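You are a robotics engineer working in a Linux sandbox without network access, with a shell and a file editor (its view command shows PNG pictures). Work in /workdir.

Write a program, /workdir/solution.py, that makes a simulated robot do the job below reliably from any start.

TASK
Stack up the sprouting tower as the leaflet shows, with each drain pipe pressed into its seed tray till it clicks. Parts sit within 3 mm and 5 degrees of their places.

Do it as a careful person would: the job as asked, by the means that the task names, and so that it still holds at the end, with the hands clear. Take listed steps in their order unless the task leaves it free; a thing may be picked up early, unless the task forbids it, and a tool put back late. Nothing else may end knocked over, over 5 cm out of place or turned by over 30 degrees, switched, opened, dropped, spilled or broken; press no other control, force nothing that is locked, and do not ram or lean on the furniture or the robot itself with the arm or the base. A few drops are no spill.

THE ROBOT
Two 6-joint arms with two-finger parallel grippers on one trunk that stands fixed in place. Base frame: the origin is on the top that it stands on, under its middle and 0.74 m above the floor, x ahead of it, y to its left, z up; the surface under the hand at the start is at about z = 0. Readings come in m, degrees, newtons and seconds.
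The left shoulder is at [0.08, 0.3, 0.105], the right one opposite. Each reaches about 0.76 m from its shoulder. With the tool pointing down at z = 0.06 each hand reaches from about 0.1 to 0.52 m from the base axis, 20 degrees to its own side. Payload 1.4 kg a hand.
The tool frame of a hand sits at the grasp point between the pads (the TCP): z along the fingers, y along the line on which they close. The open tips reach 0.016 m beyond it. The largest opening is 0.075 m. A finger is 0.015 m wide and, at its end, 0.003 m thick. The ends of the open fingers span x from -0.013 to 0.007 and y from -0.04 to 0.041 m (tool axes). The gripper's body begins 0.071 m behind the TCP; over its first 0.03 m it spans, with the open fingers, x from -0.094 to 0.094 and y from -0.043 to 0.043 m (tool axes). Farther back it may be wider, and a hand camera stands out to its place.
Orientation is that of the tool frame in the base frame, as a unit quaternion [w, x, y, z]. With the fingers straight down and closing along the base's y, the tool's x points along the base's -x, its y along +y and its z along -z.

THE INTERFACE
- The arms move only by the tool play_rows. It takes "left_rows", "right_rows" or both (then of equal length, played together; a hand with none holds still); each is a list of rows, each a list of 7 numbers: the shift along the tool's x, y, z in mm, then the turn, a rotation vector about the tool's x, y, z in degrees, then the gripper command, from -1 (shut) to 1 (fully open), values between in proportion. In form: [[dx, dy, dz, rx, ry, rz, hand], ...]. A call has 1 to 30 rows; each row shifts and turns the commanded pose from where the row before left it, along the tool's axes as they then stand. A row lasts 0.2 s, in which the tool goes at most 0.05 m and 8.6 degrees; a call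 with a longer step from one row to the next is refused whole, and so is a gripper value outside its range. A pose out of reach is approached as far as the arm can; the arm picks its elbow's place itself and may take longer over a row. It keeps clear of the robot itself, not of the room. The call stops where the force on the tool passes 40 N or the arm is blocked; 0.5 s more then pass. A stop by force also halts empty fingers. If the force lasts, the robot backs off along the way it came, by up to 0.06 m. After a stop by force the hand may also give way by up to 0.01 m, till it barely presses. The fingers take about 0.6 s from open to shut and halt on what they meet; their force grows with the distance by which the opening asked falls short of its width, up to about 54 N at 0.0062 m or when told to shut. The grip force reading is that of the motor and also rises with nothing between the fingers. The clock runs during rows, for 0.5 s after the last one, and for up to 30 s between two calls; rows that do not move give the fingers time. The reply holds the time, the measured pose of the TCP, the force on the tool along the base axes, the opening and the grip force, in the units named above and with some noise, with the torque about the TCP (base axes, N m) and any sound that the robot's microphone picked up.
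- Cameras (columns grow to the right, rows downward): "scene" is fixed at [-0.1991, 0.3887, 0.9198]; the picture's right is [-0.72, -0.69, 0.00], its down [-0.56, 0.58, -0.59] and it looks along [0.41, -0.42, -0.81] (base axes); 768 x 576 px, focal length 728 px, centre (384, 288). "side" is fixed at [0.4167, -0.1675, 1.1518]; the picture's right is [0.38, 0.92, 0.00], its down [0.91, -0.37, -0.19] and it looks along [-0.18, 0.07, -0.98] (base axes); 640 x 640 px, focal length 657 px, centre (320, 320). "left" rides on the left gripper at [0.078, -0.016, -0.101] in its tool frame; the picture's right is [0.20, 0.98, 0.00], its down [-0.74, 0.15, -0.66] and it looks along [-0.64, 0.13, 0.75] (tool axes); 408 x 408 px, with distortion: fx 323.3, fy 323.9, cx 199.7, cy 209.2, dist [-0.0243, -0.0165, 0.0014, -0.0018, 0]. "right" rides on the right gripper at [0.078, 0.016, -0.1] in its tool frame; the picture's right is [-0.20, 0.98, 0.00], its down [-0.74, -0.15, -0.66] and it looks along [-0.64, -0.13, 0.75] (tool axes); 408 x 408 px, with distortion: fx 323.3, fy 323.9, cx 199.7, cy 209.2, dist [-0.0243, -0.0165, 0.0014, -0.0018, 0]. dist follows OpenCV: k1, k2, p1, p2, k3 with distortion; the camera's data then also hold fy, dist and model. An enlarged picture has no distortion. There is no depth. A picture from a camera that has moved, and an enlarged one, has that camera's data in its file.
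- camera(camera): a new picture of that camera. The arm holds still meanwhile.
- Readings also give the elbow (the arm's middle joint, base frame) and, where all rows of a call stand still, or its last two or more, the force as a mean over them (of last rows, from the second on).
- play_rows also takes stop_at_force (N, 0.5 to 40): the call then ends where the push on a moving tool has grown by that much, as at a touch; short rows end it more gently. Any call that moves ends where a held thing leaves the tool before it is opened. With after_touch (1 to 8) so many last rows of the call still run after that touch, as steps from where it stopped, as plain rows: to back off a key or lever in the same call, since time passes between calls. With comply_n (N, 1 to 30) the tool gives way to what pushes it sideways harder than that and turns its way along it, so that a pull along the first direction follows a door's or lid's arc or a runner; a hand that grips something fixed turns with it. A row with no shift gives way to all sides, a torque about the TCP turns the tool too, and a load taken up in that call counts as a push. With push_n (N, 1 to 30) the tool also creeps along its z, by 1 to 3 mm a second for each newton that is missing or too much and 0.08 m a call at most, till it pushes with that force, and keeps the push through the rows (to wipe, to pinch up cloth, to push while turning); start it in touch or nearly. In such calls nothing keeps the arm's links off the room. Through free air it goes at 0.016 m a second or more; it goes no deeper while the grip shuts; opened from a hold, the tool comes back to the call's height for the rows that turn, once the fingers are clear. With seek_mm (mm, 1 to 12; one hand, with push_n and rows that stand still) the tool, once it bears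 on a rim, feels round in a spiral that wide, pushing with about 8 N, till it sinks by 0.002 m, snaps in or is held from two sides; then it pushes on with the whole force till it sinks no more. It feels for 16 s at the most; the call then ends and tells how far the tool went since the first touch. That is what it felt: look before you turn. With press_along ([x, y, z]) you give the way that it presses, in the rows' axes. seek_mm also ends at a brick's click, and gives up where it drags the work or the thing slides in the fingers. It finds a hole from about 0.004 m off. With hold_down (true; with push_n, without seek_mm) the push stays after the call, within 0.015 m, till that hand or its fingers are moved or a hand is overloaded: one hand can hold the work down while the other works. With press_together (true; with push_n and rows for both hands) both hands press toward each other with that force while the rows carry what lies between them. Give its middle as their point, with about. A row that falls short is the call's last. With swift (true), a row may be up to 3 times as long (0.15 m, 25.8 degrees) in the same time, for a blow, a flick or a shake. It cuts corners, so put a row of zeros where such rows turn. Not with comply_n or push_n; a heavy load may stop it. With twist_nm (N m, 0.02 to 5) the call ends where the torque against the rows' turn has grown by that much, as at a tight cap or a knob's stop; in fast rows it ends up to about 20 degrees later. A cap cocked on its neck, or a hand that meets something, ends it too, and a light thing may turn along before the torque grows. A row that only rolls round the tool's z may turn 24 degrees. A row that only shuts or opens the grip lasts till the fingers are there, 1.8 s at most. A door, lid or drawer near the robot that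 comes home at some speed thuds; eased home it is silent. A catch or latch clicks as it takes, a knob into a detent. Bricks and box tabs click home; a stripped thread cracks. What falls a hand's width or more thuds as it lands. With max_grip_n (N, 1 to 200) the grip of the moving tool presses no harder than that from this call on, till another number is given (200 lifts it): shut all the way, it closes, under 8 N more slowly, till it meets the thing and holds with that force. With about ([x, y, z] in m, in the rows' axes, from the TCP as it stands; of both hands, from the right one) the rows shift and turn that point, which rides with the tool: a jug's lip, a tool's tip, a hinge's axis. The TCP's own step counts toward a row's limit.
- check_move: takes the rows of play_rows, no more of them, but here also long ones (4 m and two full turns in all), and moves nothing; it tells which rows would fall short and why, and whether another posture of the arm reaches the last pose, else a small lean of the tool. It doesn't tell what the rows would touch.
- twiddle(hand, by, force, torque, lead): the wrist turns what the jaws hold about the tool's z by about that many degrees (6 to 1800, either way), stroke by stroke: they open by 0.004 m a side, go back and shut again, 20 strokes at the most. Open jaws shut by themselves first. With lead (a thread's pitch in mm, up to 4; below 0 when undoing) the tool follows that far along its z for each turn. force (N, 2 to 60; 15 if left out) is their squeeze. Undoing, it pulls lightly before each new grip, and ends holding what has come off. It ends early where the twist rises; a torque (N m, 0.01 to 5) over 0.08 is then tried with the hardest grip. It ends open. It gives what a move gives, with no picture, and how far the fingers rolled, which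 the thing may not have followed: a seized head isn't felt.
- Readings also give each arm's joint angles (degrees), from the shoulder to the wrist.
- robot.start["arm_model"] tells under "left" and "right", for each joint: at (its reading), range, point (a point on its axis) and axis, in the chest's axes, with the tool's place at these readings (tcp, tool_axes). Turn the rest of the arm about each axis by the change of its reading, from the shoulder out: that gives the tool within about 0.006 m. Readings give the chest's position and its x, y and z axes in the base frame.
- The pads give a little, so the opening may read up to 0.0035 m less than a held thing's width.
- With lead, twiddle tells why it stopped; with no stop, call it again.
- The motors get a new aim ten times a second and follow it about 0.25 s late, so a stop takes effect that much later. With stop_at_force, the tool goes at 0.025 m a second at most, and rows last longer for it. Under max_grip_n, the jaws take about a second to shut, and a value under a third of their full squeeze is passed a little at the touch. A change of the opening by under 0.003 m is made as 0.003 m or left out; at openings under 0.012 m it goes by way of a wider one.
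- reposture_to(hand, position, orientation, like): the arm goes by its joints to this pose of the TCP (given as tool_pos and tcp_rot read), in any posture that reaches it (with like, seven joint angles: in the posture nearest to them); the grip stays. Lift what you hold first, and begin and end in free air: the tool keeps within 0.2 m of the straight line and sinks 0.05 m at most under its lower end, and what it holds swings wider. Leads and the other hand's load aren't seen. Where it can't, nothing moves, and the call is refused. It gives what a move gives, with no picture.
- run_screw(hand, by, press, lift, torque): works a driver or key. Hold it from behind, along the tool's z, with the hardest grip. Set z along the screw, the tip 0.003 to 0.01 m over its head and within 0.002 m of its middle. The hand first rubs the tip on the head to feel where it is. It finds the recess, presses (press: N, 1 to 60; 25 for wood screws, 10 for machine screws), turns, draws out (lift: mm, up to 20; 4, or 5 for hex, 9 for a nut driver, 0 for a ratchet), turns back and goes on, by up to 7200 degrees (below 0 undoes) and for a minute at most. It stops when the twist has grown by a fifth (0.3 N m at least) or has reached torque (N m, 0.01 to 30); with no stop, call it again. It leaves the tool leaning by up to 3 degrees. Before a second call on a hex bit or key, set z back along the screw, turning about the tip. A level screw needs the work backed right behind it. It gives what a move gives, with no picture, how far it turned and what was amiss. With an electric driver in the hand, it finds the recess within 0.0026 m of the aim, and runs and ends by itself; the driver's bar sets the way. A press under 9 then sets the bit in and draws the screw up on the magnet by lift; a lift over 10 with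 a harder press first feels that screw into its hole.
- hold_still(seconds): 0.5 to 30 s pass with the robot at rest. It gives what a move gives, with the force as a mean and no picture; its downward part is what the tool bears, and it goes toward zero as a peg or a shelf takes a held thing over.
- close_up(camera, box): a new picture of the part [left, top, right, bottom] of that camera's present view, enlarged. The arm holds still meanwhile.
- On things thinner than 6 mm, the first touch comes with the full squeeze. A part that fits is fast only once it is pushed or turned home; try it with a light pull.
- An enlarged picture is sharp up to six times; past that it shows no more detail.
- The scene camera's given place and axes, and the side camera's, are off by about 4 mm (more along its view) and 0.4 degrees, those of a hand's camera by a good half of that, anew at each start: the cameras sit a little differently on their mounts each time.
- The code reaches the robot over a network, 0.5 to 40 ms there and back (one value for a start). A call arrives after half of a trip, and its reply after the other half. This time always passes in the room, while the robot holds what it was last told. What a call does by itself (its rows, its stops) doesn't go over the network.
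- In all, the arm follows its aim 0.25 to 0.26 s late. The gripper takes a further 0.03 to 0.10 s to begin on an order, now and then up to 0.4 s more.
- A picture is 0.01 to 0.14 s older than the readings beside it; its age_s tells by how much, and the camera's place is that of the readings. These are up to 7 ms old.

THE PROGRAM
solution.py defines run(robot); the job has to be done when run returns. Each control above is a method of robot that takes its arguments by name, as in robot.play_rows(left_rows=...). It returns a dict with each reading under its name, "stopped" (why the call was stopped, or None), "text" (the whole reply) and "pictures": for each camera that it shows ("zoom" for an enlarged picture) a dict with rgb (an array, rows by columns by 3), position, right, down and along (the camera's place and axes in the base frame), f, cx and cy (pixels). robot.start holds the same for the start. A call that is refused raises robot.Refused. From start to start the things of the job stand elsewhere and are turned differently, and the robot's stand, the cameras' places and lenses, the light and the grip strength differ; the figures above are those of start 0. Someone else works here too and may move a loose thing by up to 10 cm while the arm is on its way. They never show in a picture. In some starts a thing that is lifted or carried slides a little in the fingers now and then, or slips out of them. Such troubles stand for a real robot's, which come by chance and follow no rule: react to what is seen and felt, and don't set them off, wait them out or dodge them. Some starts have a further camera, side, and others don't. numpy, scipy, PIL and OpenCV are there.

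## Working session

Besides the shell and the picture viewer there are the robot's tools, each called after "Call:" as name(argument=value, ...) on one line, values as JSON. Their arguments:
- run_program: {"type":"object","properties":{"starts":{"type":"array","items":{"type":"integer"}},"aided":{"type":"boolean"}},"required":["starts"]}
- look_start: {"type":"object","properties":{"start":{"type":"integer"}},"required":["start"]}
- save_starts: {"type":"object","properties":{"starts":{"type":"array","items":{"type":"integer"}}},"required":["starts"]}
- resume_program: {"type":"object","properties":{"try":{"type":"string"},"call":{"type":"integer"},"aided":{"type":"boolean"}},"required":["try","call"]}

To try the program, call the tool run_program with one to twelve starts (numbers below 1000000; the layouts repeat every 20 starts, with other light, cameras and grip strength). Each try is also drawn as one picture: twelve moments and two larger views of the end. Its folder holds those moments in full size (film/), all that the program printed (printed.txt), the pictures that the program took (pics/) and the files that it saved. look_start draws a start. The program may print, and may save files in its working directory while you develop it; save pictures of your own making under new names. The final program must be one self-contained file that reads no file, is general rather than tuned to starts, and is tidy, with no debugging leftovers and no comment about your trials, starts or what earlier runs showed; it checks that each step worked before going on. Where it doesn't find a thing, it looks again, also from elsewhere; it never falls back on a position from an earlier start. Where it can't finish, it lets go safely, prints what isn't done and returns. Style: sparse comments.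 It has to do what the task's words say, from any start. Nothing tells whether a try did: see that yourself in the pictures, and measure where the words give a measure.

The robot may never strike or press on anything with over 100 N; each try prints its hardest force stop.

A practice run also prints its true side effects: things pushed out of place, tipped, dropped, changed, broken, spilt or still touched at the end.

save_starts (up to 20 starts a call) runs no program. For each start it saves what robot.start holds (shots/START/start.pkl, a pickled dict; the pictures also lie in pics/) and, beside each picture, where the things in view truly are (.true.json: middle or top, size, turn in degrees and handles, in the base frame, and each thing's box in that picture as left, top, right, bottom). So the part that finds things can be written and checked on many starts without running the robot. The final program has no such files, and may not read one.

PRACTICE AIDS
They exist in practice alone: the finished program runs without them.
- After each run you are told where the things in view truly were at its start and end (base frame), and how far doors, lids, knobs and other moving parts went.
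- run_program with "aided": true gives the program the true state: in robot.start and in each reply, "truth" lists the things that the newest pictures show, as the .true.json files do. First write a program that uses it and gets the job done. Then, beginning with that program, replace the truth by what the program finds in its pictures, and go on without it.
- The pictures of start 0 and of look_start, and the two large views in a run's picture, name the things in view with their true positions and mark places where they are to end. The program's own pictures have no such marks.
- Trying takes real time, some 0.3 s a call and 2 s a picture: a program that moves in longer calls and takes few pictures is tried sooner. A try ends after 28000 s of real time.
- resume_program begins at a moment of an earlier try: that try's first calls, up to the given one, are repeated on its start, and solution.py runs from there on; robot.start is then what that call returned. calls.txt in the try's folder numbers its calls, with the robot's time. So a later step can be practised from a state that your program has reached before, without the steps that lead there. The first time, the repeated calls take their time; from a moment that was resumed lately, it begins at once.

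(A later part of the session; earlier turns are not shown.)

```bash
cd /workdir && cat src/e_find.py src/f_plan.py
```

```text
# ---------------------------------------------------------------- finding things

AREA = np.array([[0.06, -0.70], [0.64, 0.46]])
BOARD_HALF, BOARD_TOP = 0.135, 0.008
BOARD_FACE = np.array([(a * BOARD_HALF, b * BOARD_HALF, BOARD_TOP) for a, b in ((-1, -1), (1, -1), (1, 1), (-1, 1))])
LEAFLET_FACE = np.array([(0, -0.21, 0), (0.153, -0.21, 0.265), (0.153, 0.21, 0.265), (0, 0.21, 0)])
LYING_TILT = {PIPE: 98.0, BELL: 90.0}


def wood_mask(view):
    r, g, b = np.moveaxis(view.rgb, 2, 0)
    return (r > g) & (g > b) & (b > 0.25 * r) & (b < 0.75 * r) & (g > 0.6 * r) & (g < 0.9 * r)


def colour_mask(view, colour):
    if colour == "dark":
        return colour_match(view.rgb, "white") * (1 - colour_mask(view, "white"))
    mask = colour_match(view.rgb, colour)
    if colour == "white":
        wood = wood_mask(view)
        blue = view.rgb[..., 2]
        level = np.median(blue[wood]) if wood.mean() > 0.03 else np.percentile(blue, 35)
        mask = mask * ramp(blue, 1.35 * level, 1.6 * level)
    return mask.astype(np.float32)


def open_mask(view, hiders, z=0.02):
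    """Where the picture shows the level z with nothing in the way."""
    w, h = (view.size // 6).astype(int)
    uv = (np.dstack(np.meshgrid(np.arange(w), np.arange(h))).reshape(-1, 2) + 0.5) * view.size / [w, h]
    points = view.on_level(uv, z)
    free = view.ray(uv)[:, 2] < -0.15
    for hider in hiders:
        if free.any():
            free[free] = hider.first_hit(view.eye, points[free]) > 1
    return cv2.resize(free.reshape(h, w).astype(np.float32), tuple(view.size.astype(int)))


def silhouette(view, body):
    mask = np.zeros(view.rgb.shape[:2], np.uint8)
    t = np.linspace(0, 2 * np.pi, 24, endpoint=False)
    shape = body.shape
    for pair in np.stack([shape.a, shape.b], 1)[shape.normal[:, 0] > 0.01]:
        uv = view.project(apply(body.T, np.vstack([np.c_[r * np.cos(t), r * np.sin(t), 0 * t + z] for r, z in pair])))
        cv2.fillConvexPoly(mask, cv2.convexHull(np.clip(uv, -5000, 5000).astype(np.int32)), 1)
    return mask


def colour_spots(view, shape, free, known, z=None):
    """Places where the picture has a patch of the shape's colour and size that no known body accounts for."""
    mask = colour_mask(view, shape.colour)
    for body in known:
        mask[cv2.dilate(silhouette(view, body), np.ones((5, 5))) > 0] = 0
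    cell, z = max(shape.radius / 8, 0.002), BOARD_TOP + shape.middle[2] if z is None else z
    x, y = np.meshgrid(*(np.arange(a, b, cell) for a, b in AREA.T))
    points = np.dstack([x, y, 0 * x + z])
    uv = view.project(points)
    seen = (view.sample(uv, free) * view.inside(uv) * (view.depth(points) > 0.03)).astype(np.float32)
    blur = 0.4 * cell * view.f / max(view.eye[2], 0.1)
    cover = view.sample(uv, cv2.GaussianBlur(mask, (0, 0), blur)) * seen
    n = int(2.4 * shape.extent / cell) + 1
    r = np.hypot(*np.mgrid[-n:n + 1, -n:n + 1]) * cell

    def share(region):
        kernel = np.float32(region / region.sum())
        weight = cv2.filter2D(seen, -1, kernel, borderType=cv2.BORDER_CONSTANT)
        return cv2.filter2D(cover, -1, kernel, borderType=cv2.BORDER_CONSTANT) / np.maximum(weight, 0.55)

    gap = 1.25 if shape.radius > 0.03 else 1.7
    score = share(r < 0.95 * shape.radius) - 0.8 * share((r > gap * shape.extent) & (r < (gap + 0.35) * shape.extent))
    size = int(shape.radius / cell) | 1
    peak = (score >= cv2.dilate(score, np.ones((size, size)))) & (score > (0.15 if shape is MESH else 0.3))
    return list(points[peak][np.argsort(-score[peak])][:8])


def nearest_patch(view, body, least=0.1):
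    """Where a small body would be if it were the patch of its colour next to where it is expected."""
    scale = view.f / view.depth(body.middle)
    r = body.shape.radius * scale
    mask = colour_mask(view, body.shape.colour)
    score = cv2.GaussianBlur(mask, (0, 0), 0.6 * r) - cv2.GaussianBlur(mask, (0, 0), 2 * r)
    v, u = np.indices(mask.shape)
    at = view.project(body.middle)
    score *= np.exp(-0.5 * (np.hypot(u - at[0], v - at[1]) / (0.018 * scale)) ** 2)
    _, best, _, uv = cv2.minMaxLoc(score)
    if best > least:
        return view.eye + view.ray(uv) * view.depth(body.middle)


def resting_axes(shape):
    lying = [rot(UP, a) @ rot([0, 1, 0], LYING_TILT[shape]) @ UP for a in range(0, 360, 15)] if shape in LYING_TILT else []
    return [UP, -UP] + lying if shape is not BASIN else [UP]


def identify(view, shape, point, others=(), depth_doubt=0.004):
    """The pose in which a shape that rests near this point fits the picture best."""
    guesses = [body_at(shape, point, axis, shape.middle[2]) for axis in resting_axes(shape)]
    ray = unit(point - view.eye)
    if shape not in LYING_TILT:
        fits = [fit(g, [view], np.diag([0.013, 0.013, depth_doubt]), 6, others) for g in guesses]
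        return max((fit(f, [view], 0.002, 3, others) for f in fits), key=lambda f: f.support * (1 if f.axis[2] > 0 else 0.75))
    mask, free = colour_mask(view, shape.colour), open_mask(view, list(others) + view.hiders, point[2])
    scale = view.f / view.depth(point)
    shrink = min(1.0, 1500 / scale)
    pad = int(0.04 * scale * shrink)
    signed = cv2.copyMakeBorder(cv2.resize((2 * mask - 1) * free, None, fx=shrink, fy=shrink, interpolation=cv2.INTER_AREA),
                                pad, pad, pad, pad, cv2.BORDER_CONSTANT)
    ranked, reach = [], int(0.008 * scale * shrink)
    for guess in guesses:
        outline = cv2.resize(silhouette(view, guess).astype(np.float32), None, fx=shrink, fy=shrink, interpolation=cv2.INTER_AREA)
        x, y, w, h = cv2.boundingRect((outline > 0).astype(np.uint8))
        if w:
            window = signed[y + pad - reach:y + pad + h + reach, x + pad - reach:x + pad + w + reach]
            _, overlap, _, at = cv2.minMaxLoc(cv2.matchTemplate(window, outline[y:y + h, x:x + w], cv2.TM_CCORR))
            moved = view.on_level(view.project(point) + (np.array(at) - reach) / shrink, point[2])
            ranked.append((overlap, guess.moved(pose(np.eye(3), moved - point))))
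    ranked = [guess for _, guess in sorted(ranked, key=lambda r: -r[0])]
    chosen = []
    for guess in ranked:
        if len(chosen) < 5 and all(angle(guess.axis, c.axis) > 25 for c in chosen):
            chosen.append(guess)
    doubt = 0.0015 * np.eye(3) + depth_doubt * np.outer(ray, ray)
    fits = [fit(guess, [view], doubt, 9, others) for guess in chosen]
    return max(fits, key=lambda f: f.score, default=None)


def greenness(view, body):
    """Above zero for the trays' yellowish green, below zero for the lid's."""
    r, g, b = view.rgb[(silhouette(view, body) > 0) & (colour_match(view.rgb, "green") > 0.9)].T
    return float(np.clip((np.median((r - b) / g) - 0.08) / 0.06, -1, 1)) if len(g) else 0.0


def share_seen(view, body, others=()):
    points = apply(body.T, body.shape.rings(10))
    free = view.inside(view.project(points)) & (view.depth(points) > 0.03)
    for hider in [*view.hiders, *others]:
        if free.any():
            free[free] = hider.first_hit(view.eye, points[free]) > 1
    return free.mean()


def find_plate(view, corners, colour, free, low, high):
    """Where a flat four-cornered face of that colour stands: its pose on the table, and how well it fits."""
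    mask = cv2.GaussianBlur(colour_mask(view, colour), (0, 0), 1.5)
    rest = wood_mask(view).astype(np.float32) if colour == "dark" else 1 - mask
    rim = np.vstack([np.linspace(a, b, 24)[1:-1] for a, b in zip(corners, np.roll(corners, -1, 0))])
    inward = np.repeat([unit(d) for d in np.roll(corners, -2, 0) - np.roll(corners, -1, 0)], 22, 0)
    best = (low + high) / 2
    for span, step, turns, band in (((high - low) / 2, 0.008, (-10, -5, 0, 5, 10), 0.009), ((0.009, 0.009), 0.0015, range(-4, 5), 0.004)):
        x, y = np.meshgrid(*(c + np.arange(-s, s + 1e-6, step) for c, s in zip(best, span)))
        places, options = np.c_[x.ravel(), y.ravel(), 0 * x.ravel()], []
        for yaw in np.add(turns, best[2] if len(best) > 2 else 0):
            inner, outer = (view.project(places[:, None] + (rim + s * band * inward) @ rot(UP, yaw).T) for s in (1, -1))
            score = view.sample(inner, mask) * view.sample(outer, rest) * view.sample(inner, free) * view.inside(inner) * view.inside(outer)
            k = score.mean(1).argmax()
            options.append((score[k].mean(), *places[k, :2], yaw))
        quality, *best = max(options)
    return pose(rot(UP, best[2]), [best[0], best[1], 0]), quality


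def fingertip(view):
    """The end of the finger that rises from the foot of an enlarged picture, if it stands out clearly."""
    red = cv2.GaussianBlur(view.rgb[..., 0], (0, 0), 1.2)
    h, w = red.shape
    behind = np.percentile(red[:h // 3, w // 4:-w // 4], 3)
    labels = cv2.connectedComponents((red < 0.72 * behind).astype(np.uint8))[1]
    finger = labels == 1 + np.bincount(labels[-h // 8:, w // 4:-w // 4].ravel(), minlength=2)[1:].argmax()
    rows, mm = np.flatnonzero(finger.any(1)), view.f / 138
    if not len(rows) or not h / 4 < rows[0] < 0.7 * h:
        return None
    band = finger[rows[0] + int(mm):rows[0] + int(2 * mm)]
    if 3.7 < band.sum(1).mean() / mm < 4.8:
        return np.array([np.nonzero(band)[1].mean() + 0.5, rows[0]])


# ---------------------------------------------------------------- planning

JOINT_WEIGHT = np.array([1.0, 1.0, 0.8, 0.5, 0.4, 0.3])
TRAVEL_ROOM = 0.02


@functools.lru_cache(maxsize=None)
def hand_points(side, opening_mm):
    """Balls that cover a hand, in its tool frame. They swell with the distance from the tips, as the doubt does."""
    balls = []
    for z in (16, 13, 9, 4, -2, -10, -18, -26, -34, -46, -60):
        x0, x1, y0, y1 = (np.interp(-z, -FINGER[:, 0], FINGER[:, k]) for k in range(1, 5))
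        xs = np.linspace(x0, x1, min(7, 2 + int((x1 - x0) / 6)))
        balls += [(x, s * (opening_mm / 2 + y), z, 0) for x in xs for y in (y0, y1) for s in (1, -1)]
    balls += [(x, y, z, 0) for x in np.linspace(-95, 8, 6) for y in np.linspace(-52, 52, 5) for z in (-66, -95)]
    balls += [(-44, 0, z, 40) for z in (-110, -140, -170, -200)]
    y = -16 if side == "left" else 16
    balls += [(x, y * x / 87, -112, 9) for x in (10, 25, 40, 55, 70)] + [(87, y, -108, 19)]
    balls = np.array(balls, float) * 1e-3
    balls[:, 3] += 0.05 * np.maximum(np.linalg.norm(balls[:, :3] - [0, 0, 0.016], axis=1) - 0.02, 0)
    return balls


def arm_points(side, q, opening, held=None):
    T, joints = forward(side, q)
    balls = hand_points(side, round(opening * 1e3))
    if held is not None:
        rings = apply(held.T, held.shape.rings(24 if held.extent > 0.03 else 8))
        balls = np.vstack([balls, np.c_[rings, np.zeros(len(rings))]])
    links = np.vstack([np.linspace(joints[2], joints[3], 6), np.linspace(joints[3], joints[4], 3)])
    return np.vstack([np.c_[apply(T, balls[:, :3]), balls[:, 3]], np.c_[links, np.full(9, 0.055)]])


class Obstacles:
    def __init__(self, solids):
        self.solids = list(solids)
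        self.middles = np.array([s.middle for s in self.solids]).reshape(-1, 3)
        self.extents = np.array([s.extent for s in self.solids])

    def clearance(self, balls, enough):
        near = cdist(self.middles, balls[:, :3]) - self.extents[:, None] - balls[:, 3] < enough
        for k in np.flatnonzero(near.any(1)):
            enough = min(enough, (self.solids[k].distance(balls[near[k], :3]) - balls[near[k], 3]).min())
        return enough


def own_clearance(side, q, balls):
    """How far a hand keeps from its own arm's foot and upper arm."""
    _, joints = forward(side, q)
    links = np.vstack([np.linspace(arm_base(side), joints[0], 3), np.linspace(joints[0], joints[1], 7)])
    return (cdist(links, balls[:-9, :3]) - balls[:-9, 3]).min() - 0.05


def find_path(side, start, goal, opening, held, obstacles):
    """Corners of a path between two postures that keeps clear, or None."""
    def room(q):
        balls = arm_points(side, q, opening, held)
        return min(obstacles.clearance(balls, TRAVEL_ROOM), own_clearance(side, q, balls))

    ends = [(forward(side, q)[0][:3, 3], room(q) - 0.002) for q in (start, goal)]

    def clear(q):
        p = forward(side, q)[0][:3, 3]
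        return room(q) >= min([TRAVEL_ROOM] + [r + 0.25 * max(np.linalg.norm(p - e) - 0.01, 0) for e, r in ends])

    def passable(a, b):
        n = int(np.abs((b - a) * JOINT_WEIGHT).max() / 1.5) + 1
        return all(clear(a + (b - a) * k / n) for k in sorted(range(1, n), key=lambda k: -(k & -k)))

    rng, nodes, known = np.random.default_rng(1), [start, goal], {}
    for spread in (0, 0.4, 0.8, 1.3):
        for _ in range(120 if spread else 0):
            q = start + (goal - start) * np.clip(rng.uniform(-0.3, 1.3), 0, 1)
            q = np.clip(q + spread * rng.normal([0, -8, -8, 0, 0, 0], [10, 14, 16, 14, 8, 12]), Q_LOW + 4, Q_HIGH - 4)
            if np.abs(inverse(side, forward(side, q)[0])[0] - q).max() < 0.1 and q[2] > 38 and clear(q):
                nodes.append(q)
        cost = cdist(nodes * JOINT_WEIGHT, nodes * JOINT_WEIGHT) + 8.0
        for _ in range(60):
            for (a, b), ok in known.items():
                cost[a, b] = cost[b, a] = cost[a, b] if ok else np.inf
            before = dijkstra(cost, indices=1, return_predecessors=True)[1]
            if before[0] < 0:
                break
            route = [0]
            while route[-1] != 1:
                route.append(before[route[-1]])
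            for a, b in zip(route, route[1:]):
                if (a, b) not in known:
                    known[a, b] = passable(nodes[a], nodes[b])
                if not known[a, b]:
                    break
            else:
                return [nodes[k] for k in route]


def within_reach(side, T, margin=4.0):
    """This pose, or the one leaning outward from it by as little as lets the arm get there."""
    across = heading(bearing(T[:3, 3] - arm_base(side)) - 90)
    for lean in range(0, 46, 3):
        leaning = pose(rot(across, lean) @ T[:3, :3], T[:3, 3])
        if inverse(side, leaning)[1] > margin:
            return leaning


def finger_chord(direction, depth):
    """The two ends of the line across a finger's face, that far behind its foremost point in a direction (mm)."""
    edge = np.vstack([FINGER[:, [1, 3, 0]], FINGER[::-1, [2, 3, 0]]]) * [1, 0, 1]
    level = edge @ direction - (FINGER[0, 0] * direction[2] + max(FINGER[0, 1:3] * direction[0])) + depth
    ends = [a + (b - a) * s / (s - t) for a, b, s, t in zip(edge, np.roll(edge, -1, 0), level, np.roll(level, -1)) if (s > 0) != (t > 0)]
    return np.array(ends[:2])


class Hold:
    """A way to take a part. Its axis lies in the fingers' plane, at `slant` degrees from pointing at the wrist."""

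    def __init__(self, shape, slant, point, height, width, play, final, cost):
        R = rot([0, 1, 0], 180 + slant)
        self.body = Body(shape, pose(R, (point - R[:, 2] * height) * 1e-3))
        self.width, self.opening, self.final, self.cost = width * 1e-3, (width + play) * 1e-3, final, cost


def end_hold(shape, slant, tips, level, width, play, cost=0.0, aside=0.0):
    """From one end, with the tips at the height `tips` and the axis through the middle of the pads `level` behind them."""
    axis = rot([0, 1, 0], 180 + slant)[:, 2]
    way = 1 if abs(slant) < 90 else -1
    point = finger_chord(-way * axis, level).mean(0) + [0, aside, 0]
    return Hold(shape, slant, point, tips + way * level, width, play, way > 0, cost)


def side_hold(shape, slant, edge, depth, width, play, cost=0.0):
    """From the side, with the tips `depth` past the axis and the fingers reaching up to the height `edge`."""
    R = rot([0, 1, 0], 180 + slant)
    ends = finger_chord(R[:, 0] * np.sign(R[2, 0]), depth)
    return Hold(shape, slant, ends[(ends @ R[:, 2]).argmax()], edge, width, play, False, cost)


HOLDS = {
    TRAY: [end_hold(TRAY, a, 29, 16, 3, 19, abs(a - 15) / 25, s * 56.5) for a in (-15, 0, 10, 20, 30, 38, 46) for s in (1, -1)],
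    MESH: [end_hold(MESH, a, 7, 7, 33.2, 14, abs(a - 10) / 15) for a in (-10, 0, 10, 18, 26, 34)],
    LID: [end_hold(LID, a, 16.5, 8, 24, 16, abs(a - 10) / 15) for a in (-10, 0, 10, 18, 26, 34, 42)],
    BELL: [end_hold(BELL, a, 13, 6, 26, 9, abs(a - 12) / 20) for a in (0, 10, 18, 26, 34, 42)]
    + [end_hold(BELL, 180 + a, 11, 6, 26, 9) for a in (0, 15, 30)]
    + [side_hold(BELL, a, 11, 8, 26, 9) for a in (-105, -90, -75, 90, 105, 120)],
    PIPE: [end_hold(PIPE, a, 11.5, 6, 12, 10, abs(a - 11) / 6) for a in (5, 11, 17, 24)]
    + [end_hold(PIPE, 180 + a, 6, 3, 9.6, 9) for a in (0, 12, 24)]
    + [side_hold(PIPE, a, 5.8, 5, 9.6, 8, abs(a + 90) / 10) for a in (-97, -90, -83)]
    + [side_hold(PIPE, a, 11, 4.5, 16, 7, 2) for a in (-115, -100, -85, -70, 110, 122, 133)],
}


def way_out(body):
    """The direction in which a resting part is lifted."""
    return body.axis * np.sign(body.axis[2]) if abs(body.axis[2]) > 0.9 else UP


def best_pose(side, held, body, way, lifts, opening, things, supports, step=10):
    """The best tool pose for having `held` (in the tool's frame) where `body` is, coming in along `way`.

    The tool must get there, and to the first of the `lifts` before it, with no change of lean. Gives (cost, pose).
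    """
    y = np.cross(UP, body.axis) if abs(body.axis[2]) < 0.9 else np.cross(body.axis, [1.0, 0, 0])
    level = pose(np.c_[unit(np.cross(y, body.axis)), unit(y), body.axis], body.origin)
    best, back = (np.inf, None), inv(held.T)
    for spin in range(0, 360, step):
        T = level @ pose(rot(UP, spin), 0) @ back
        q, margin = inverse(side, T)
        if margin > 3:
            margin = min(margin, inverse(side, shifted(T, way * lifts[0]))[1])
        cost = 12 / max(margin, 1) + (q[4] / 45) ** 2 + (q[5] / 120) ** 2
        if margin < 3 or abs(q[4]) > 75 or cost >= best[0]:
            continue
        balls = arm_points(side, q, opening)
        if supports.clearance(balls, 0.002) < 0.0012 or own_clearance(side, q, balls) < 0.005:
            continue
        room = 0.008
        for lift in (0, *lifts):
            room = things.clearance(balls + [*way * lift, 0], room)
        if room > 0.0005:
            best = min(best, (cost + 3 * (1 - room / 0.008) ** 2, T), key=lambda b: b[0])
    return best
```

```bash
cd /workdir && cat src/g_room.py && sed -n 1,300p src/h_job.py
```

```text
# ---------------------------------------------------------------- the map of the room

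COUNT = {BASIN: 1, TRAY: 3, PIPE: 3, MESH: 3, BELL: 3, LID: 1}
TABLE = box((-1, 2), (-2, 2), (-0.2, 0))
CLUTTER = box((0.1, 0.7), (-0.8, 0.8), (0, 0.06))
MAST = [bar([0, 0, 0], [0, 0, 0.06], 0.048), bar([-0.01, 0, 0.1], [-0.15, 0, 0.8], 0.033)]
BOARD = box((-BOARD_HALF, BOARD_HALF), (-BOARD_HALF, BOARD_HALF), (0, BOARD_TOP))
SOCKET = Shape("socket", "dark", [(5.3, 0), (9, 0), (9, 9), (5.3, 9)])
SOCKET_PLACES = [(-0.045, y, BOARD_TOP) for y in (-0.028, -0.072, -0.116)]
STAND = Convex(np.vstack([LEAFLET_FACE, LEAFLET_FACE[[0, 3]] + [0.2, 0, 0]]))
BEHIND_STAND = box((0.22, 0.5), (-1.2, 1.2), (0, 1))
BESIDE_BOARD = box((-0.5, 0.5), (0.33, 0.9), (0, 0.1))


def translation(d):
    return pose(np.eye(3), d)


class Room:
    """Where things are, as the first camera that saw them has it."""

    def __init__(self):
        self.loose, self.tower = [], []
        self.plates = {}
        self.supports, self.fixtures, self.screens = [TABLE], list(MAST), list(MAST)

    def find_furniture(self, view, offset):
        free = open_mask(view, view.hiders)
        for name, face, colour, low, high in (("leaflet", LEAFLET_FACE, "white", (0.35, -0.35), (0.68, 0.1)),
                                              ("tray board", BOARD_FACE, "dark", (0.2, -0.08), (0.5, 0.3)),
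                                              ("mesh board", BOARD_FACE, "dark", (0.2, -0.58), (0.5, -0.2))):
            if self.plates.get(name, (None, 0))[1] < 0.3:
                T, quality = find_plate(view, face, colour, free, np.array(low), np.array(high))
                if quality > self.plates.get(name, (None, 0.2 if colour == "white" else 0.1))[1]:
                    self.plates[name] = (shifted(T, -offset * [1, 1, 0]), quality)
        places = {name: T for name, (T, _) in self.plates.items()}
        self.supports = [TABLE] + [BOARD.moved(T) for name, T in places.items() if name != "leaflet"]
        self.fixtures, self.screens = list(MAST), list(MAST)
        if "leaflet" in places:
            self.screens.append(STAND.moved(places["leaflet"], 0.006))
            self.fixtures += [STAND.moved(places["leaflet"], 0.003), BEHIND_STAND.moved(places["leaflet"])]
        if "tray board" in places:
            self.fixtures += [body_at(SOCKET, apply(places["tray board"], p)) for p in SOCKET_PLACES]
            self.fixtures.append(BESIDE_BOARD.moved(places["tray board"]))

    def parts(self, shape):
        return [b for b in self.loose if b.shape is shape]

    def missing(self):
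        return [shape for shape, n in COUNT.items() if sum(b.shape is shape for b in self.loose + self.tower) < n]

    def grounded(self, body, eye):
        """The body, slid along the line of sight till it rests on the table or a board."""
        ray = (body.middle - eye) / (eye[2] - body.middle[2])
        rings, supports = apply(body.T, body.shape.rings()), Obstacles([TABLE] if body.shape is BASIN else self.supports)
        for drop in np.arange(-0.02, 0.02, 0.0005):
            if supports.clearance(np.c_[rings + ray * drop, np.zeros(len(rings))], 0.001) < 0.0003:
                return body.moved(translation(ray * drop))
        return body

    def recognise(self, eye, view, group, spot, others):
        """Take a closer look at a patch of colour; gives the part that it is, if any."""
        close = eye.look(hull(body_at(group[0], spot, UP, group[0].middle[2]), 0.014), view.hiders)
        options = []
        for shape in group:
            point = close.on_level(close.project(spot), 0.005 + eye.offset[2] + shape.middle[2])
            body = identify(close, shape, point, others, 0.006)
            if body is not None and body.score > 0.5 and body.seen > 60:
                colour = {TRAY: 0.25, LID: -0.25}.get(shape, 0) * greenness(close, body)
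                options.append((body.score + colour, body))
        if options:
            rank, body = max(options, key=lambda o: o[0])
            if rank > 0.55 and share_seen(close, body) > 0.4:
                return body

    def view(self, eye, hiders):
        return eye.look(None, hiders + [s.moved(translation(eye.offset)) for s in self.screens])

    def in_view(self, eye, view, parts, share):
        """Those of the parts that this view shows: each with its body there and what stands round it."""
        placed = {b: b.moved(translation(eye.offset)) for b in self.loose + self.tower}
        for part in parts:
            others = [body for b, body in placed.items() if b is not part and not b.shape.small]
            if share_seen(view, placed[part], others) > share:
                yield part, placed[part], others

    def register(self, eye, view, near=None):
        """Learn a camera's offset from the parts that it sees; with `near`, from those round that point."""
        offsets = []
        parts = [b for b in self.loose + self.tower[:len(self.tower) == 1] if near is not None or not b.shape.small]
        parts.sort(key=lambda b: 0 if near is None else np.linalg.norm(b.middle - near))
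        for part, body, others in self.in_view(eye, view, parts, 0.55):
            if part.shape.small:
                middle = nearest_patch(view, body, 0.25)
            else:
                seen = fit(body, [view], np.diag([0.012, 0.012, 0.004]), 4, others)
                middle = seen.middle if seen.score > 0.5 else None
            if middle is not None:
                offsets.append((middle - part.middle) * [1, 1, 0])
            if len(offsets) == 5:
                break
        if offsets:
            offsets = np.array(offsets)
            votes = np.exp(-0.5 * (cdist(offsets, offsets) / 0.008) ** 2)
            best = np.argmax(votes.sum(1) - 20 * np.linalg.norm(offsets - eye.offset, axis=1))
            eye.offset = np.clip(votes[best] @ offsets / votes[best].sum(), -0.035, 0.035)

    def forget_moved(self, eye, view):
        for part, body, others in list(self.in_view(eye, view, self.loose + self.tower[:len(self.tower) == 1], 0.65)):
            if part.shape.small:
                inside = silhouette(view, body) > 0
                there = colour_mask(view, part.shape.colour)[inside].mean() > 0.35
            else:
                seen = fit(body, [view], 0.004, 3, others)
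                there = seen.score > 0.4 and np.linalg.norm(seen.middle - body.middle) < 0.012
            if not there:
                (self.loose if part in self.loose else self.tower).remove(part)

    def search(self, eye, view, wanted, slack=0.0):
        """Add the wanted kinds of part that this view shows and the map lacks. The view may be off by `slack`."""
        shift = translation(eye.offset)
        for group in ((TRAY, LID), (MESH, BASIN), (BELL,), (PIPE,)):
            if not set(group) & set(wanted) & set(self.missing()):
                continue
            known = [b.moved(shift) for b in self.loose + self.tower]
            free = open_mask(view, view.hiders, -0.004 if group[0].colour == "white" else 0.02)
            for spot in colour_spots(view, group[0], free, known):
                guess = body_at(group[0], spot, UP, group[0].middle[2])
                if set(group) & set(self.missing()) and not any(b.shape in group and self.overlap(guess, b, slack) for b in known):
                    body = self.recognise(eye, view, group, spot, [b for b in known if not b.shape.small])
                    if body is not None and body.shape in self.missing() and not any(self.overlap(body, b, slack) for b in known):
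                        known.append(body)
                        self.enter(self.grounded(body.moved(inv(shift)), view.eye - eye.offset))

    def enter(self, body):
        if body.shape is BASIN:
            self.tower = [body_at(BASIN, body.origin * [1, 1, 0])]
        else:
            self.loose.append(body)

    @staticmethod
    def overlap(a, b, slack=0.0):
        near = 0.011 + slack * (a.shape is b.shape) if a.shape.small or b.shape.small else 0.06
        return np.linalg.norm(a.middle - b.middle) < near


# ---------------------------------------------------------------- the job

STEPS = [TRAY, PIPE, MESH, BELL] * 3 + [LID]
FOOT, FLOOR, BOSS, PLUG = 0.008, 0.0114, 0.016, 0.007
STIFFNESS = np.array([80.0, 80.0, 80.0, 10.0, 10.0, 10.0])


def seat_of(shape, base):
    """The height of a part's seat over the origin of the basin or tray that takes it, how far above the seat it
    first meets an edge, and how far above the seat the fingers let it go."""
    if shape in (TRAY, LID):
        return base.shape.high - FOOT, FOOT, 0.0
    return {PIPE: (BOSS - PLUG, PLUG, 0.0), MESH: (FLOOR, TRAY.high - FLOOR, 0.0), BELL: (FLOOR, 0.021, 0.0065)}[shape]


def carrying(a, b):
    """The least motion that takes the body a to where b is."""
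    R = turn_onto(a.axis, b.axis)
    return pose(R, b.origin - R @ a.origin)


def offset_in(base, body):
    """A body's distance from another's axis, its height along it, and the angle between their axes."""
    p = apply(inv(base.T), body.origin)
    return math.hypot(p[0], p[1]), p[2], angle(base.axis, body.axis)


def squared(held, hold):
    """A part's pose in the tool's frame, once the flat of the fingers has set it straight."""
    middle = [held.middle[0], hold.body.middle[1], held.middle[2]]
    return body_at(held.shape, middle, held.axis * [1, 0, 1], held.shape.middle[2])


def rest_posture(side, outward, radius=0.22, height=0.2, lean=20):
    yaw = outward if side == "left" else -outward
    return inverse(side, pose(tool_axes(yaw, lean), arm_base(side) + heading(yaw) * radius + UP * height))[0]


class Job:
    def __init__(self, robot):
        self.room = Room()
        self.left, self.right = Arm(robot, "left"), Arm(robot, "right")
        self.arms = [self.left, self.right]
        self.cameras = [Camera(robot, name) for name in ("scene", "side") if name in robot.start["pictures"]]
        self.rest = {arm: rest_posture(arm.side, 80) for arm in self.arms}
        self.failed = []

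    def other(self, arm):
        return self.left if arm is self.right else self.right

    @staticmethod
    def solids(arm, margin=0.0):
        return arm_solids(arm.side, arm.q, arm.opening, margin) + ([arm.held.moved(arm.T)] if arm.held else [])

    def surroundings(self, arm, leave_out=()):
        """The things that an arm must keep clear of, and the faces that they stand on."""
        room, shift = self.room, translation(arm.offset)
        things = [s.moved(shift) for s in room.fixtures + room.loose + room.tower if s not in leave_out]
        return things, [s.moved(shift) for s in room.supports]

    def obstacles(self, arm):
        """All that is in an arm's way. Loose things may have been moved, so it keeps above their height everywhere."""
        things, supports = self.surroundings(arm)
        return Obstacles(things + supports + self.solids(self.other(arm), 0.005) + [CLUTTER])

    def travel(self, arm, goal):
        corners = find_path(arm.side, arm.q, goal, arm.opening, arm.held, self.obstacles(arm))
        if corners is None:
            raise Setback(f"no free path for the {arm.side} arm")
        arm.sweep(corners)

    def hover(self, arm, T, way, least, most):
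        """Travel to a pose from which the tool can go straight in to T."""
        obstacles, options = self.obstacles(arm), []
        for lift in np.linspace(least, most, 5):
            above = within_reach(arm.side, shifted(T, way * lift))
            if above is not None:
                q = inverse(arm.side, above)[0]
                room = obstacles.clearance(arm_points(arm.side, q, arm.opening, arm.held), TRAVEL_ROOM)
                options.append((0.1 * lift - room, lift, q))
        if not options:
            raise Setback("the way in is out of reach")
        self.travel(arm, min(options, key=lambda o: o[0])[2])

    def withdraw(self, arm, shift):
        arm.exit = None
        path = [within_reach(arm.side, T, 1.0) for T in line(arm.T, shifted(arm.T, shift), 0.008)]
        path = [inverse(arm.side, T)[0] for T in path if T is not None]
        if path:
            arm.follow(path)

    def park(self, arm):
        if np.abs(arm.q - self.rest[arm]).max() > 5:
            self.travel(arm, self.rest[arm])

    # ---- looking

    def calibrate(self, arm):
        """Find where the hand's camera truly sits, from where it sees the fingertips."""
        rays = {}
        for outward in (12, 55, 75, 0, -68, -80, 35, 100):
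            self.travel(arm, rest_posture(arm.side, outward, 0.19, 0.17, 5))
            for s in {1, -1} - set(rays):
                tip = np.array([0.007, s * (arm.opening / 2 + 0.0016), 0.0155])
                view = arm.look(apply(arm.T, [tip]))
                uv = fingertip(view)
                if uv is not None:
                    ray = unit(view.ray(uv)) @ arm.T[:3, :3]
                    rays[s] = (np.eye(3) - np.outer(ray, ray), tip)
            if len(rays) == 2:
                eye = np.linalg.solve(sum(P for P, _ in rays.values()), sum(P @ tip for P, tip in rays.values()))
                if max(np.linalg.norm(P @ (eye - tip)) for P, tip in rays.values()) < 0.0004:
                    arm.mount, arm.blind = pose(arm.given_mount[:3, :3], eye), 0.0004
                    return
                rays = {}

    def arms_in(self, camera):
        shift = translation(camera.offset - (self.left.offset + self.right.offset) / 2)
        return [s.moved(shift) for arm in self.arms for s in self.solids(arm)]

    def glance(self):
        """Bring the map up to date with the fixed cameras."""
        wanted = [BASIN] if any(arm.held for arm in self.arms) else COUNT
        for camera in self.cameras:
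            view = self.room.view(camera, self.arms_in(camera))
            if camera is not self.cameras[0]:
                self.room.register(camera, view)
            self.room.forget_moved(camera, view)
            self.room.search(camera, view, wanted)

    def survey(self, wanted, enough, rounds=3):
        """Look for the wanted kinds of part from one place after another, till there is enough."""
        self.glance()
        if enough():
            return
        for arm in self.arms:
            self.park(arm)
        self.glance()
        looks = [(self.left, -35), (self.right, -40), (self.right, 15), (self.left, -65), (self.left, -8), (self.right, 50),
                 (self.right, -12), (self.right, -70)]
        for radius, lean in ((0.17, 3), (0.33, 10), (0.1, -10))[:rounds]:
            for arm, outward in looks:
                if not enough() and not arm.held:
                    self.park(self.other(arm))
                    arm.set_opening(OPEN)
                    self.travel(arm, rest_posture(arm.side, outward, radius, 0.17 if lean > 0 else 0.13, lean))
                    view = self.room.view(arm, self.solids(self.other(arm)))
                    self.room.register(arm, view)
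                    self.room.search(arm, view, wanted, 0.022)

    def prepare(self):
        scene = self.cameras[0]
        self.room.find_furniture(scene.look(None, self.arms_in(scene)), scene.offset)
        area = np.array([(x, y, 0.02) for x in np.linspace(0.18, 0.52, 8) for y in np.linspace(-0.55, 0.33, 20)])
        for arm in self.arms:
            arm.sync()
            self.calibrate(arm)
            options = [rest_posture(arm.side, a, r, 0.19, lean) for a in (70, 90) for r, lean in ((0.22, 20), (0.38, 25))]
            hidden = [np.min([s.first_hit(scene.T[:3, 3], area) for s in arm_solids(arm.side, q, OPEN)], 0) < 1 for q in options]
            self.rest[arm] = options[int(np.argmin(np.sum(hidden, 1) + np.array([0, 6, 1, 7])))]
            self.park(arm)
        for camera in self.cameras:
            self.room.find_furniture(camera.look(None, self.arms_in(camera)), camera.offset)
        self.survey(COUNT, lambda: all(shape.small for shape in self.room.missing()), 1)

    # ---- choosing

    def base(self):
        return [b for b in self.room.tower if b.shape in (BASIN, TRAY)][-1]

    def tower_at(self, base):
        """The top of the tower but for its topmost basin or tray, given where that one is seen."""
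        tower, motion = self.room.tower, carrying(self.base(), base)
        k = tower.index(self.base())
        return [b.moved(motion) for b in tower[k + 1:] + [b for b in tower[:k] if b.shape in (BASIN, TRAY)][-1:]]

    def placing(self, arm, held, opening):
        """The cost and the tool pose of putting a held part on its seat."""
        base = self.base().moved(translation(arm.offset))
        height, entry, release = seat_of(held.shape, base)
        things, supports = self.surroundings(arm, [b for b in self.room.tower if b.shape not in (BASIN, TRAY)])
        seat = body_at(held.shape, base.at(height + release), base.axis)
        lifts = (entry - release + 0.008, entry + 0.025)
        cost, T = best_pose(arm.side, held, seat, base.axis, lifts, opening, Obstacles(things), Obstacles(supports))
        if T is not None and held.shape is PIPE:
            lever = jacobian(arm.side, inverse(arm.side, T)[0], seat.origin)[2, 3:5] * 180 / math.pi
            cost += (np.linalg.norm(lever) / 0.025) ** 2
        return cost, T

    def picking(self, arm, part, hold):
        body = part.moved(translation(arm.offset))
        things, supports = self.surroundings(arm, [part])
        lifts = (min(0.02, 1.3 * part.extent), 0.035, 0.05)
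        return best_pose(arm.side, hold.body, body, way_out(body), lifts, hold.opening, Obstacles(things), Obstacles(supports))

    def choose(self, shape):
        """The part, arm and hold that do this step most easily."""
        options, onward = [], {}
        for arm in self.arms:
            for hold in HOLDS[shape]:
                if hold.final:
                    onward[arm, hold] = self.placing(arm, hold.body, hold.opening)[0]
        astray = [b for b in self.room.parts(shape) if offset_in(self.base(), b)[0] < BASIN.radius]
        for part in astray or self.room.parts(shape):
            for arm in self.arms:
                passed_on = 3 + min(cost + h.cost for (a, h), cost in onward.items() if a is not arm)
                for hold in HOLDS[shape]:
                    cost = hold.cost + min(onward.get((arm, hold), passed_on), passed_on + 12)
                    cost += sum(2 + 2 * (a is arm and h is hold) for p, a, h in self.failed if Room.overlap(p, part))
                    if cost < min([o[0] for o in options], default=np.inf):
                        options.append((cost + self.picking(arm, part, hold)[0], part, arm, hold))
        cost, *choice = min(options, key=lambda o: o[0], default=(np.inf,))
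        if cost == np.inf:
            raise Setback(f"no way to get at a {shape.name}")
        return choice

    # ---- taking

    def sight(self, arm, expected, others, hiders=()):
        """A first look at a part that should be near where it is expected."""
        shape = expected.shape
        if not shape.small:
            seen = refind(expected, arm.look(hull(expected, 0.025), hiders), others)
            return seen if seen.score > 0.45 else None
        view = arm.look(hull(expected, 0.03), hiders)
        others = [b for b in others if not b.shape.small]
        spots = colour_spots(view, shape, open_mask(view, view.hiders + others, expected.middle[2]), [], expected.middle[2])
        for spot in sorted(spots, key=lambda p: np.linalg.norm(p - expected.middle))[:2]:
            if np.linalg.norm(spot - expected.middle) < 0.03:
                close = arm.look(hull(body_at(shape, spot, UP, shape.middle[2]), 0.008), hiders)
                seen = identify(close, shape, spot, others, 0.006)
                if seen is not None and seen.score > 0.45:
                    seen = track(seen, [close], 0.001, 2, others)
                    if seen.score > 0.55:
                        return seen

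    def close_in(self, arm, seen, T, hold, way, others, hiders=()):
        """Go in to the tool pose T at a part, correcting by sight on the way, and shut the fingers."""
        small = seen.shape.small
        tolerance = {PIPE: 0.0007, BELL: 0.0009}.get(seen.shape, 0.0015)
        outside, tip = 0.02 if small else 0.024, np.array([0, 0, 0.012])
        for lift in (outside + 0.012, outside, 0, 0, 0):
            goal = shifted(T, way * lift)
            goal = within_reach(arm.side, goal, 1.0) if lift > outside else goal
            if goal is None:
                continue
            arm.exit = way * (0.07 - lift)
            if np.linalg.norm(goal[:3, 3] - arm.T[:3, 3]) > 0.004:
                arm.glide(goal, 0.008 if lift else 0.005)
            if lift <= outside:
                arm.settle(goal, tip, tolerance, tolerance * (2.5 if lift else 1.3), 1.5, way, 5)
            now = track(seen, [arm.look(hull(seen, 0.006), hiders)], 0.003 if lift else 0.0015, 3 if lift else 2, others)
            if now.score < 0.4 or np.linalg.norm(now.middle - seen.middle) > (0.012 if lift else 0.005):
                raise Setback(f"the {seen.shape.name} is not where it was")
            T, seen = carrying(seen, now) @ T, now
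            miss = np.linalg.norm(arm.error(T, tip)[:3])
            if not lift and miss < 1.8 * tolerance:
                break
        else:
            if miss > 3 * tolerance:
                raise Setback(f"the fingers did not get round the {seen.shape.name}")
        before = arm.T
        arm.set_opening(0)
        if not max(hold.width - 0.0042, 0.001) < arm.opening < hold.width + (0.003 if small else 0.004):
            arm.set_opening(hold.opening)
            raise Setback(f"the fingers missed the {seen.shape.name}")
        arm.hold, arm.held = hold, squared(seen.moved(inv(before)), hold)

    def check_load(self, arm, view=None, others=()):
        """See how the held part lies in the fingers now; it can only have slid or swung between them."""
        body, R = arm.held.moved(arm.T), arm.T[:3, :3]
        view = view or arm.look(hull(body, 0.012))

        def within(start, shift, tilt):
            return track(start, [view], R * [shift, 0.0006, shift], R * [1.0, tilt, 1.0], others)

        seen = within(body, 0.001, 2)
        if seen.score < 0.6:
            wider = max((within(within(body, s, t), 0.001, 2) for s, t in ((0.003, 7), (0.006, 16))), key=lambda b: b.score)
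            seen = wider if wider.score > seen.score + 0.05 else seen
        if seen.score < 0.4:
            raise Setback(f"the {body.shape.name} can't be seen in the fingers")
        arm.held = seen.moved(inv(arm.T))
        return seen

    def fetch(self, shape):
        self.survey([shape], lambda: self.room.parts(shape))
        part, arm, hold = self.choose(shape)
        self.failed.append((part, arm, hold))
        self.park(self.other(arm))
        arm.set_opening(max(hold.opening, 0.04))
        self.hover(arm, self.picking(arm, part, hold)[1], way_out(part), 0.045, 0.09)
        self.room.register(arm, self.room.view(arm, []), part.middle)
        self.room.loose.remove(part)
        others = [b.moved(translation(arm.offset)) for b in self.room.loose + self.room.tower]
        seen = self.sight(arm, part.moved(translation(arm.offset)), others)
        if seen is None:
            raise Setback(f"the {shape.name} has gone from its place")
```

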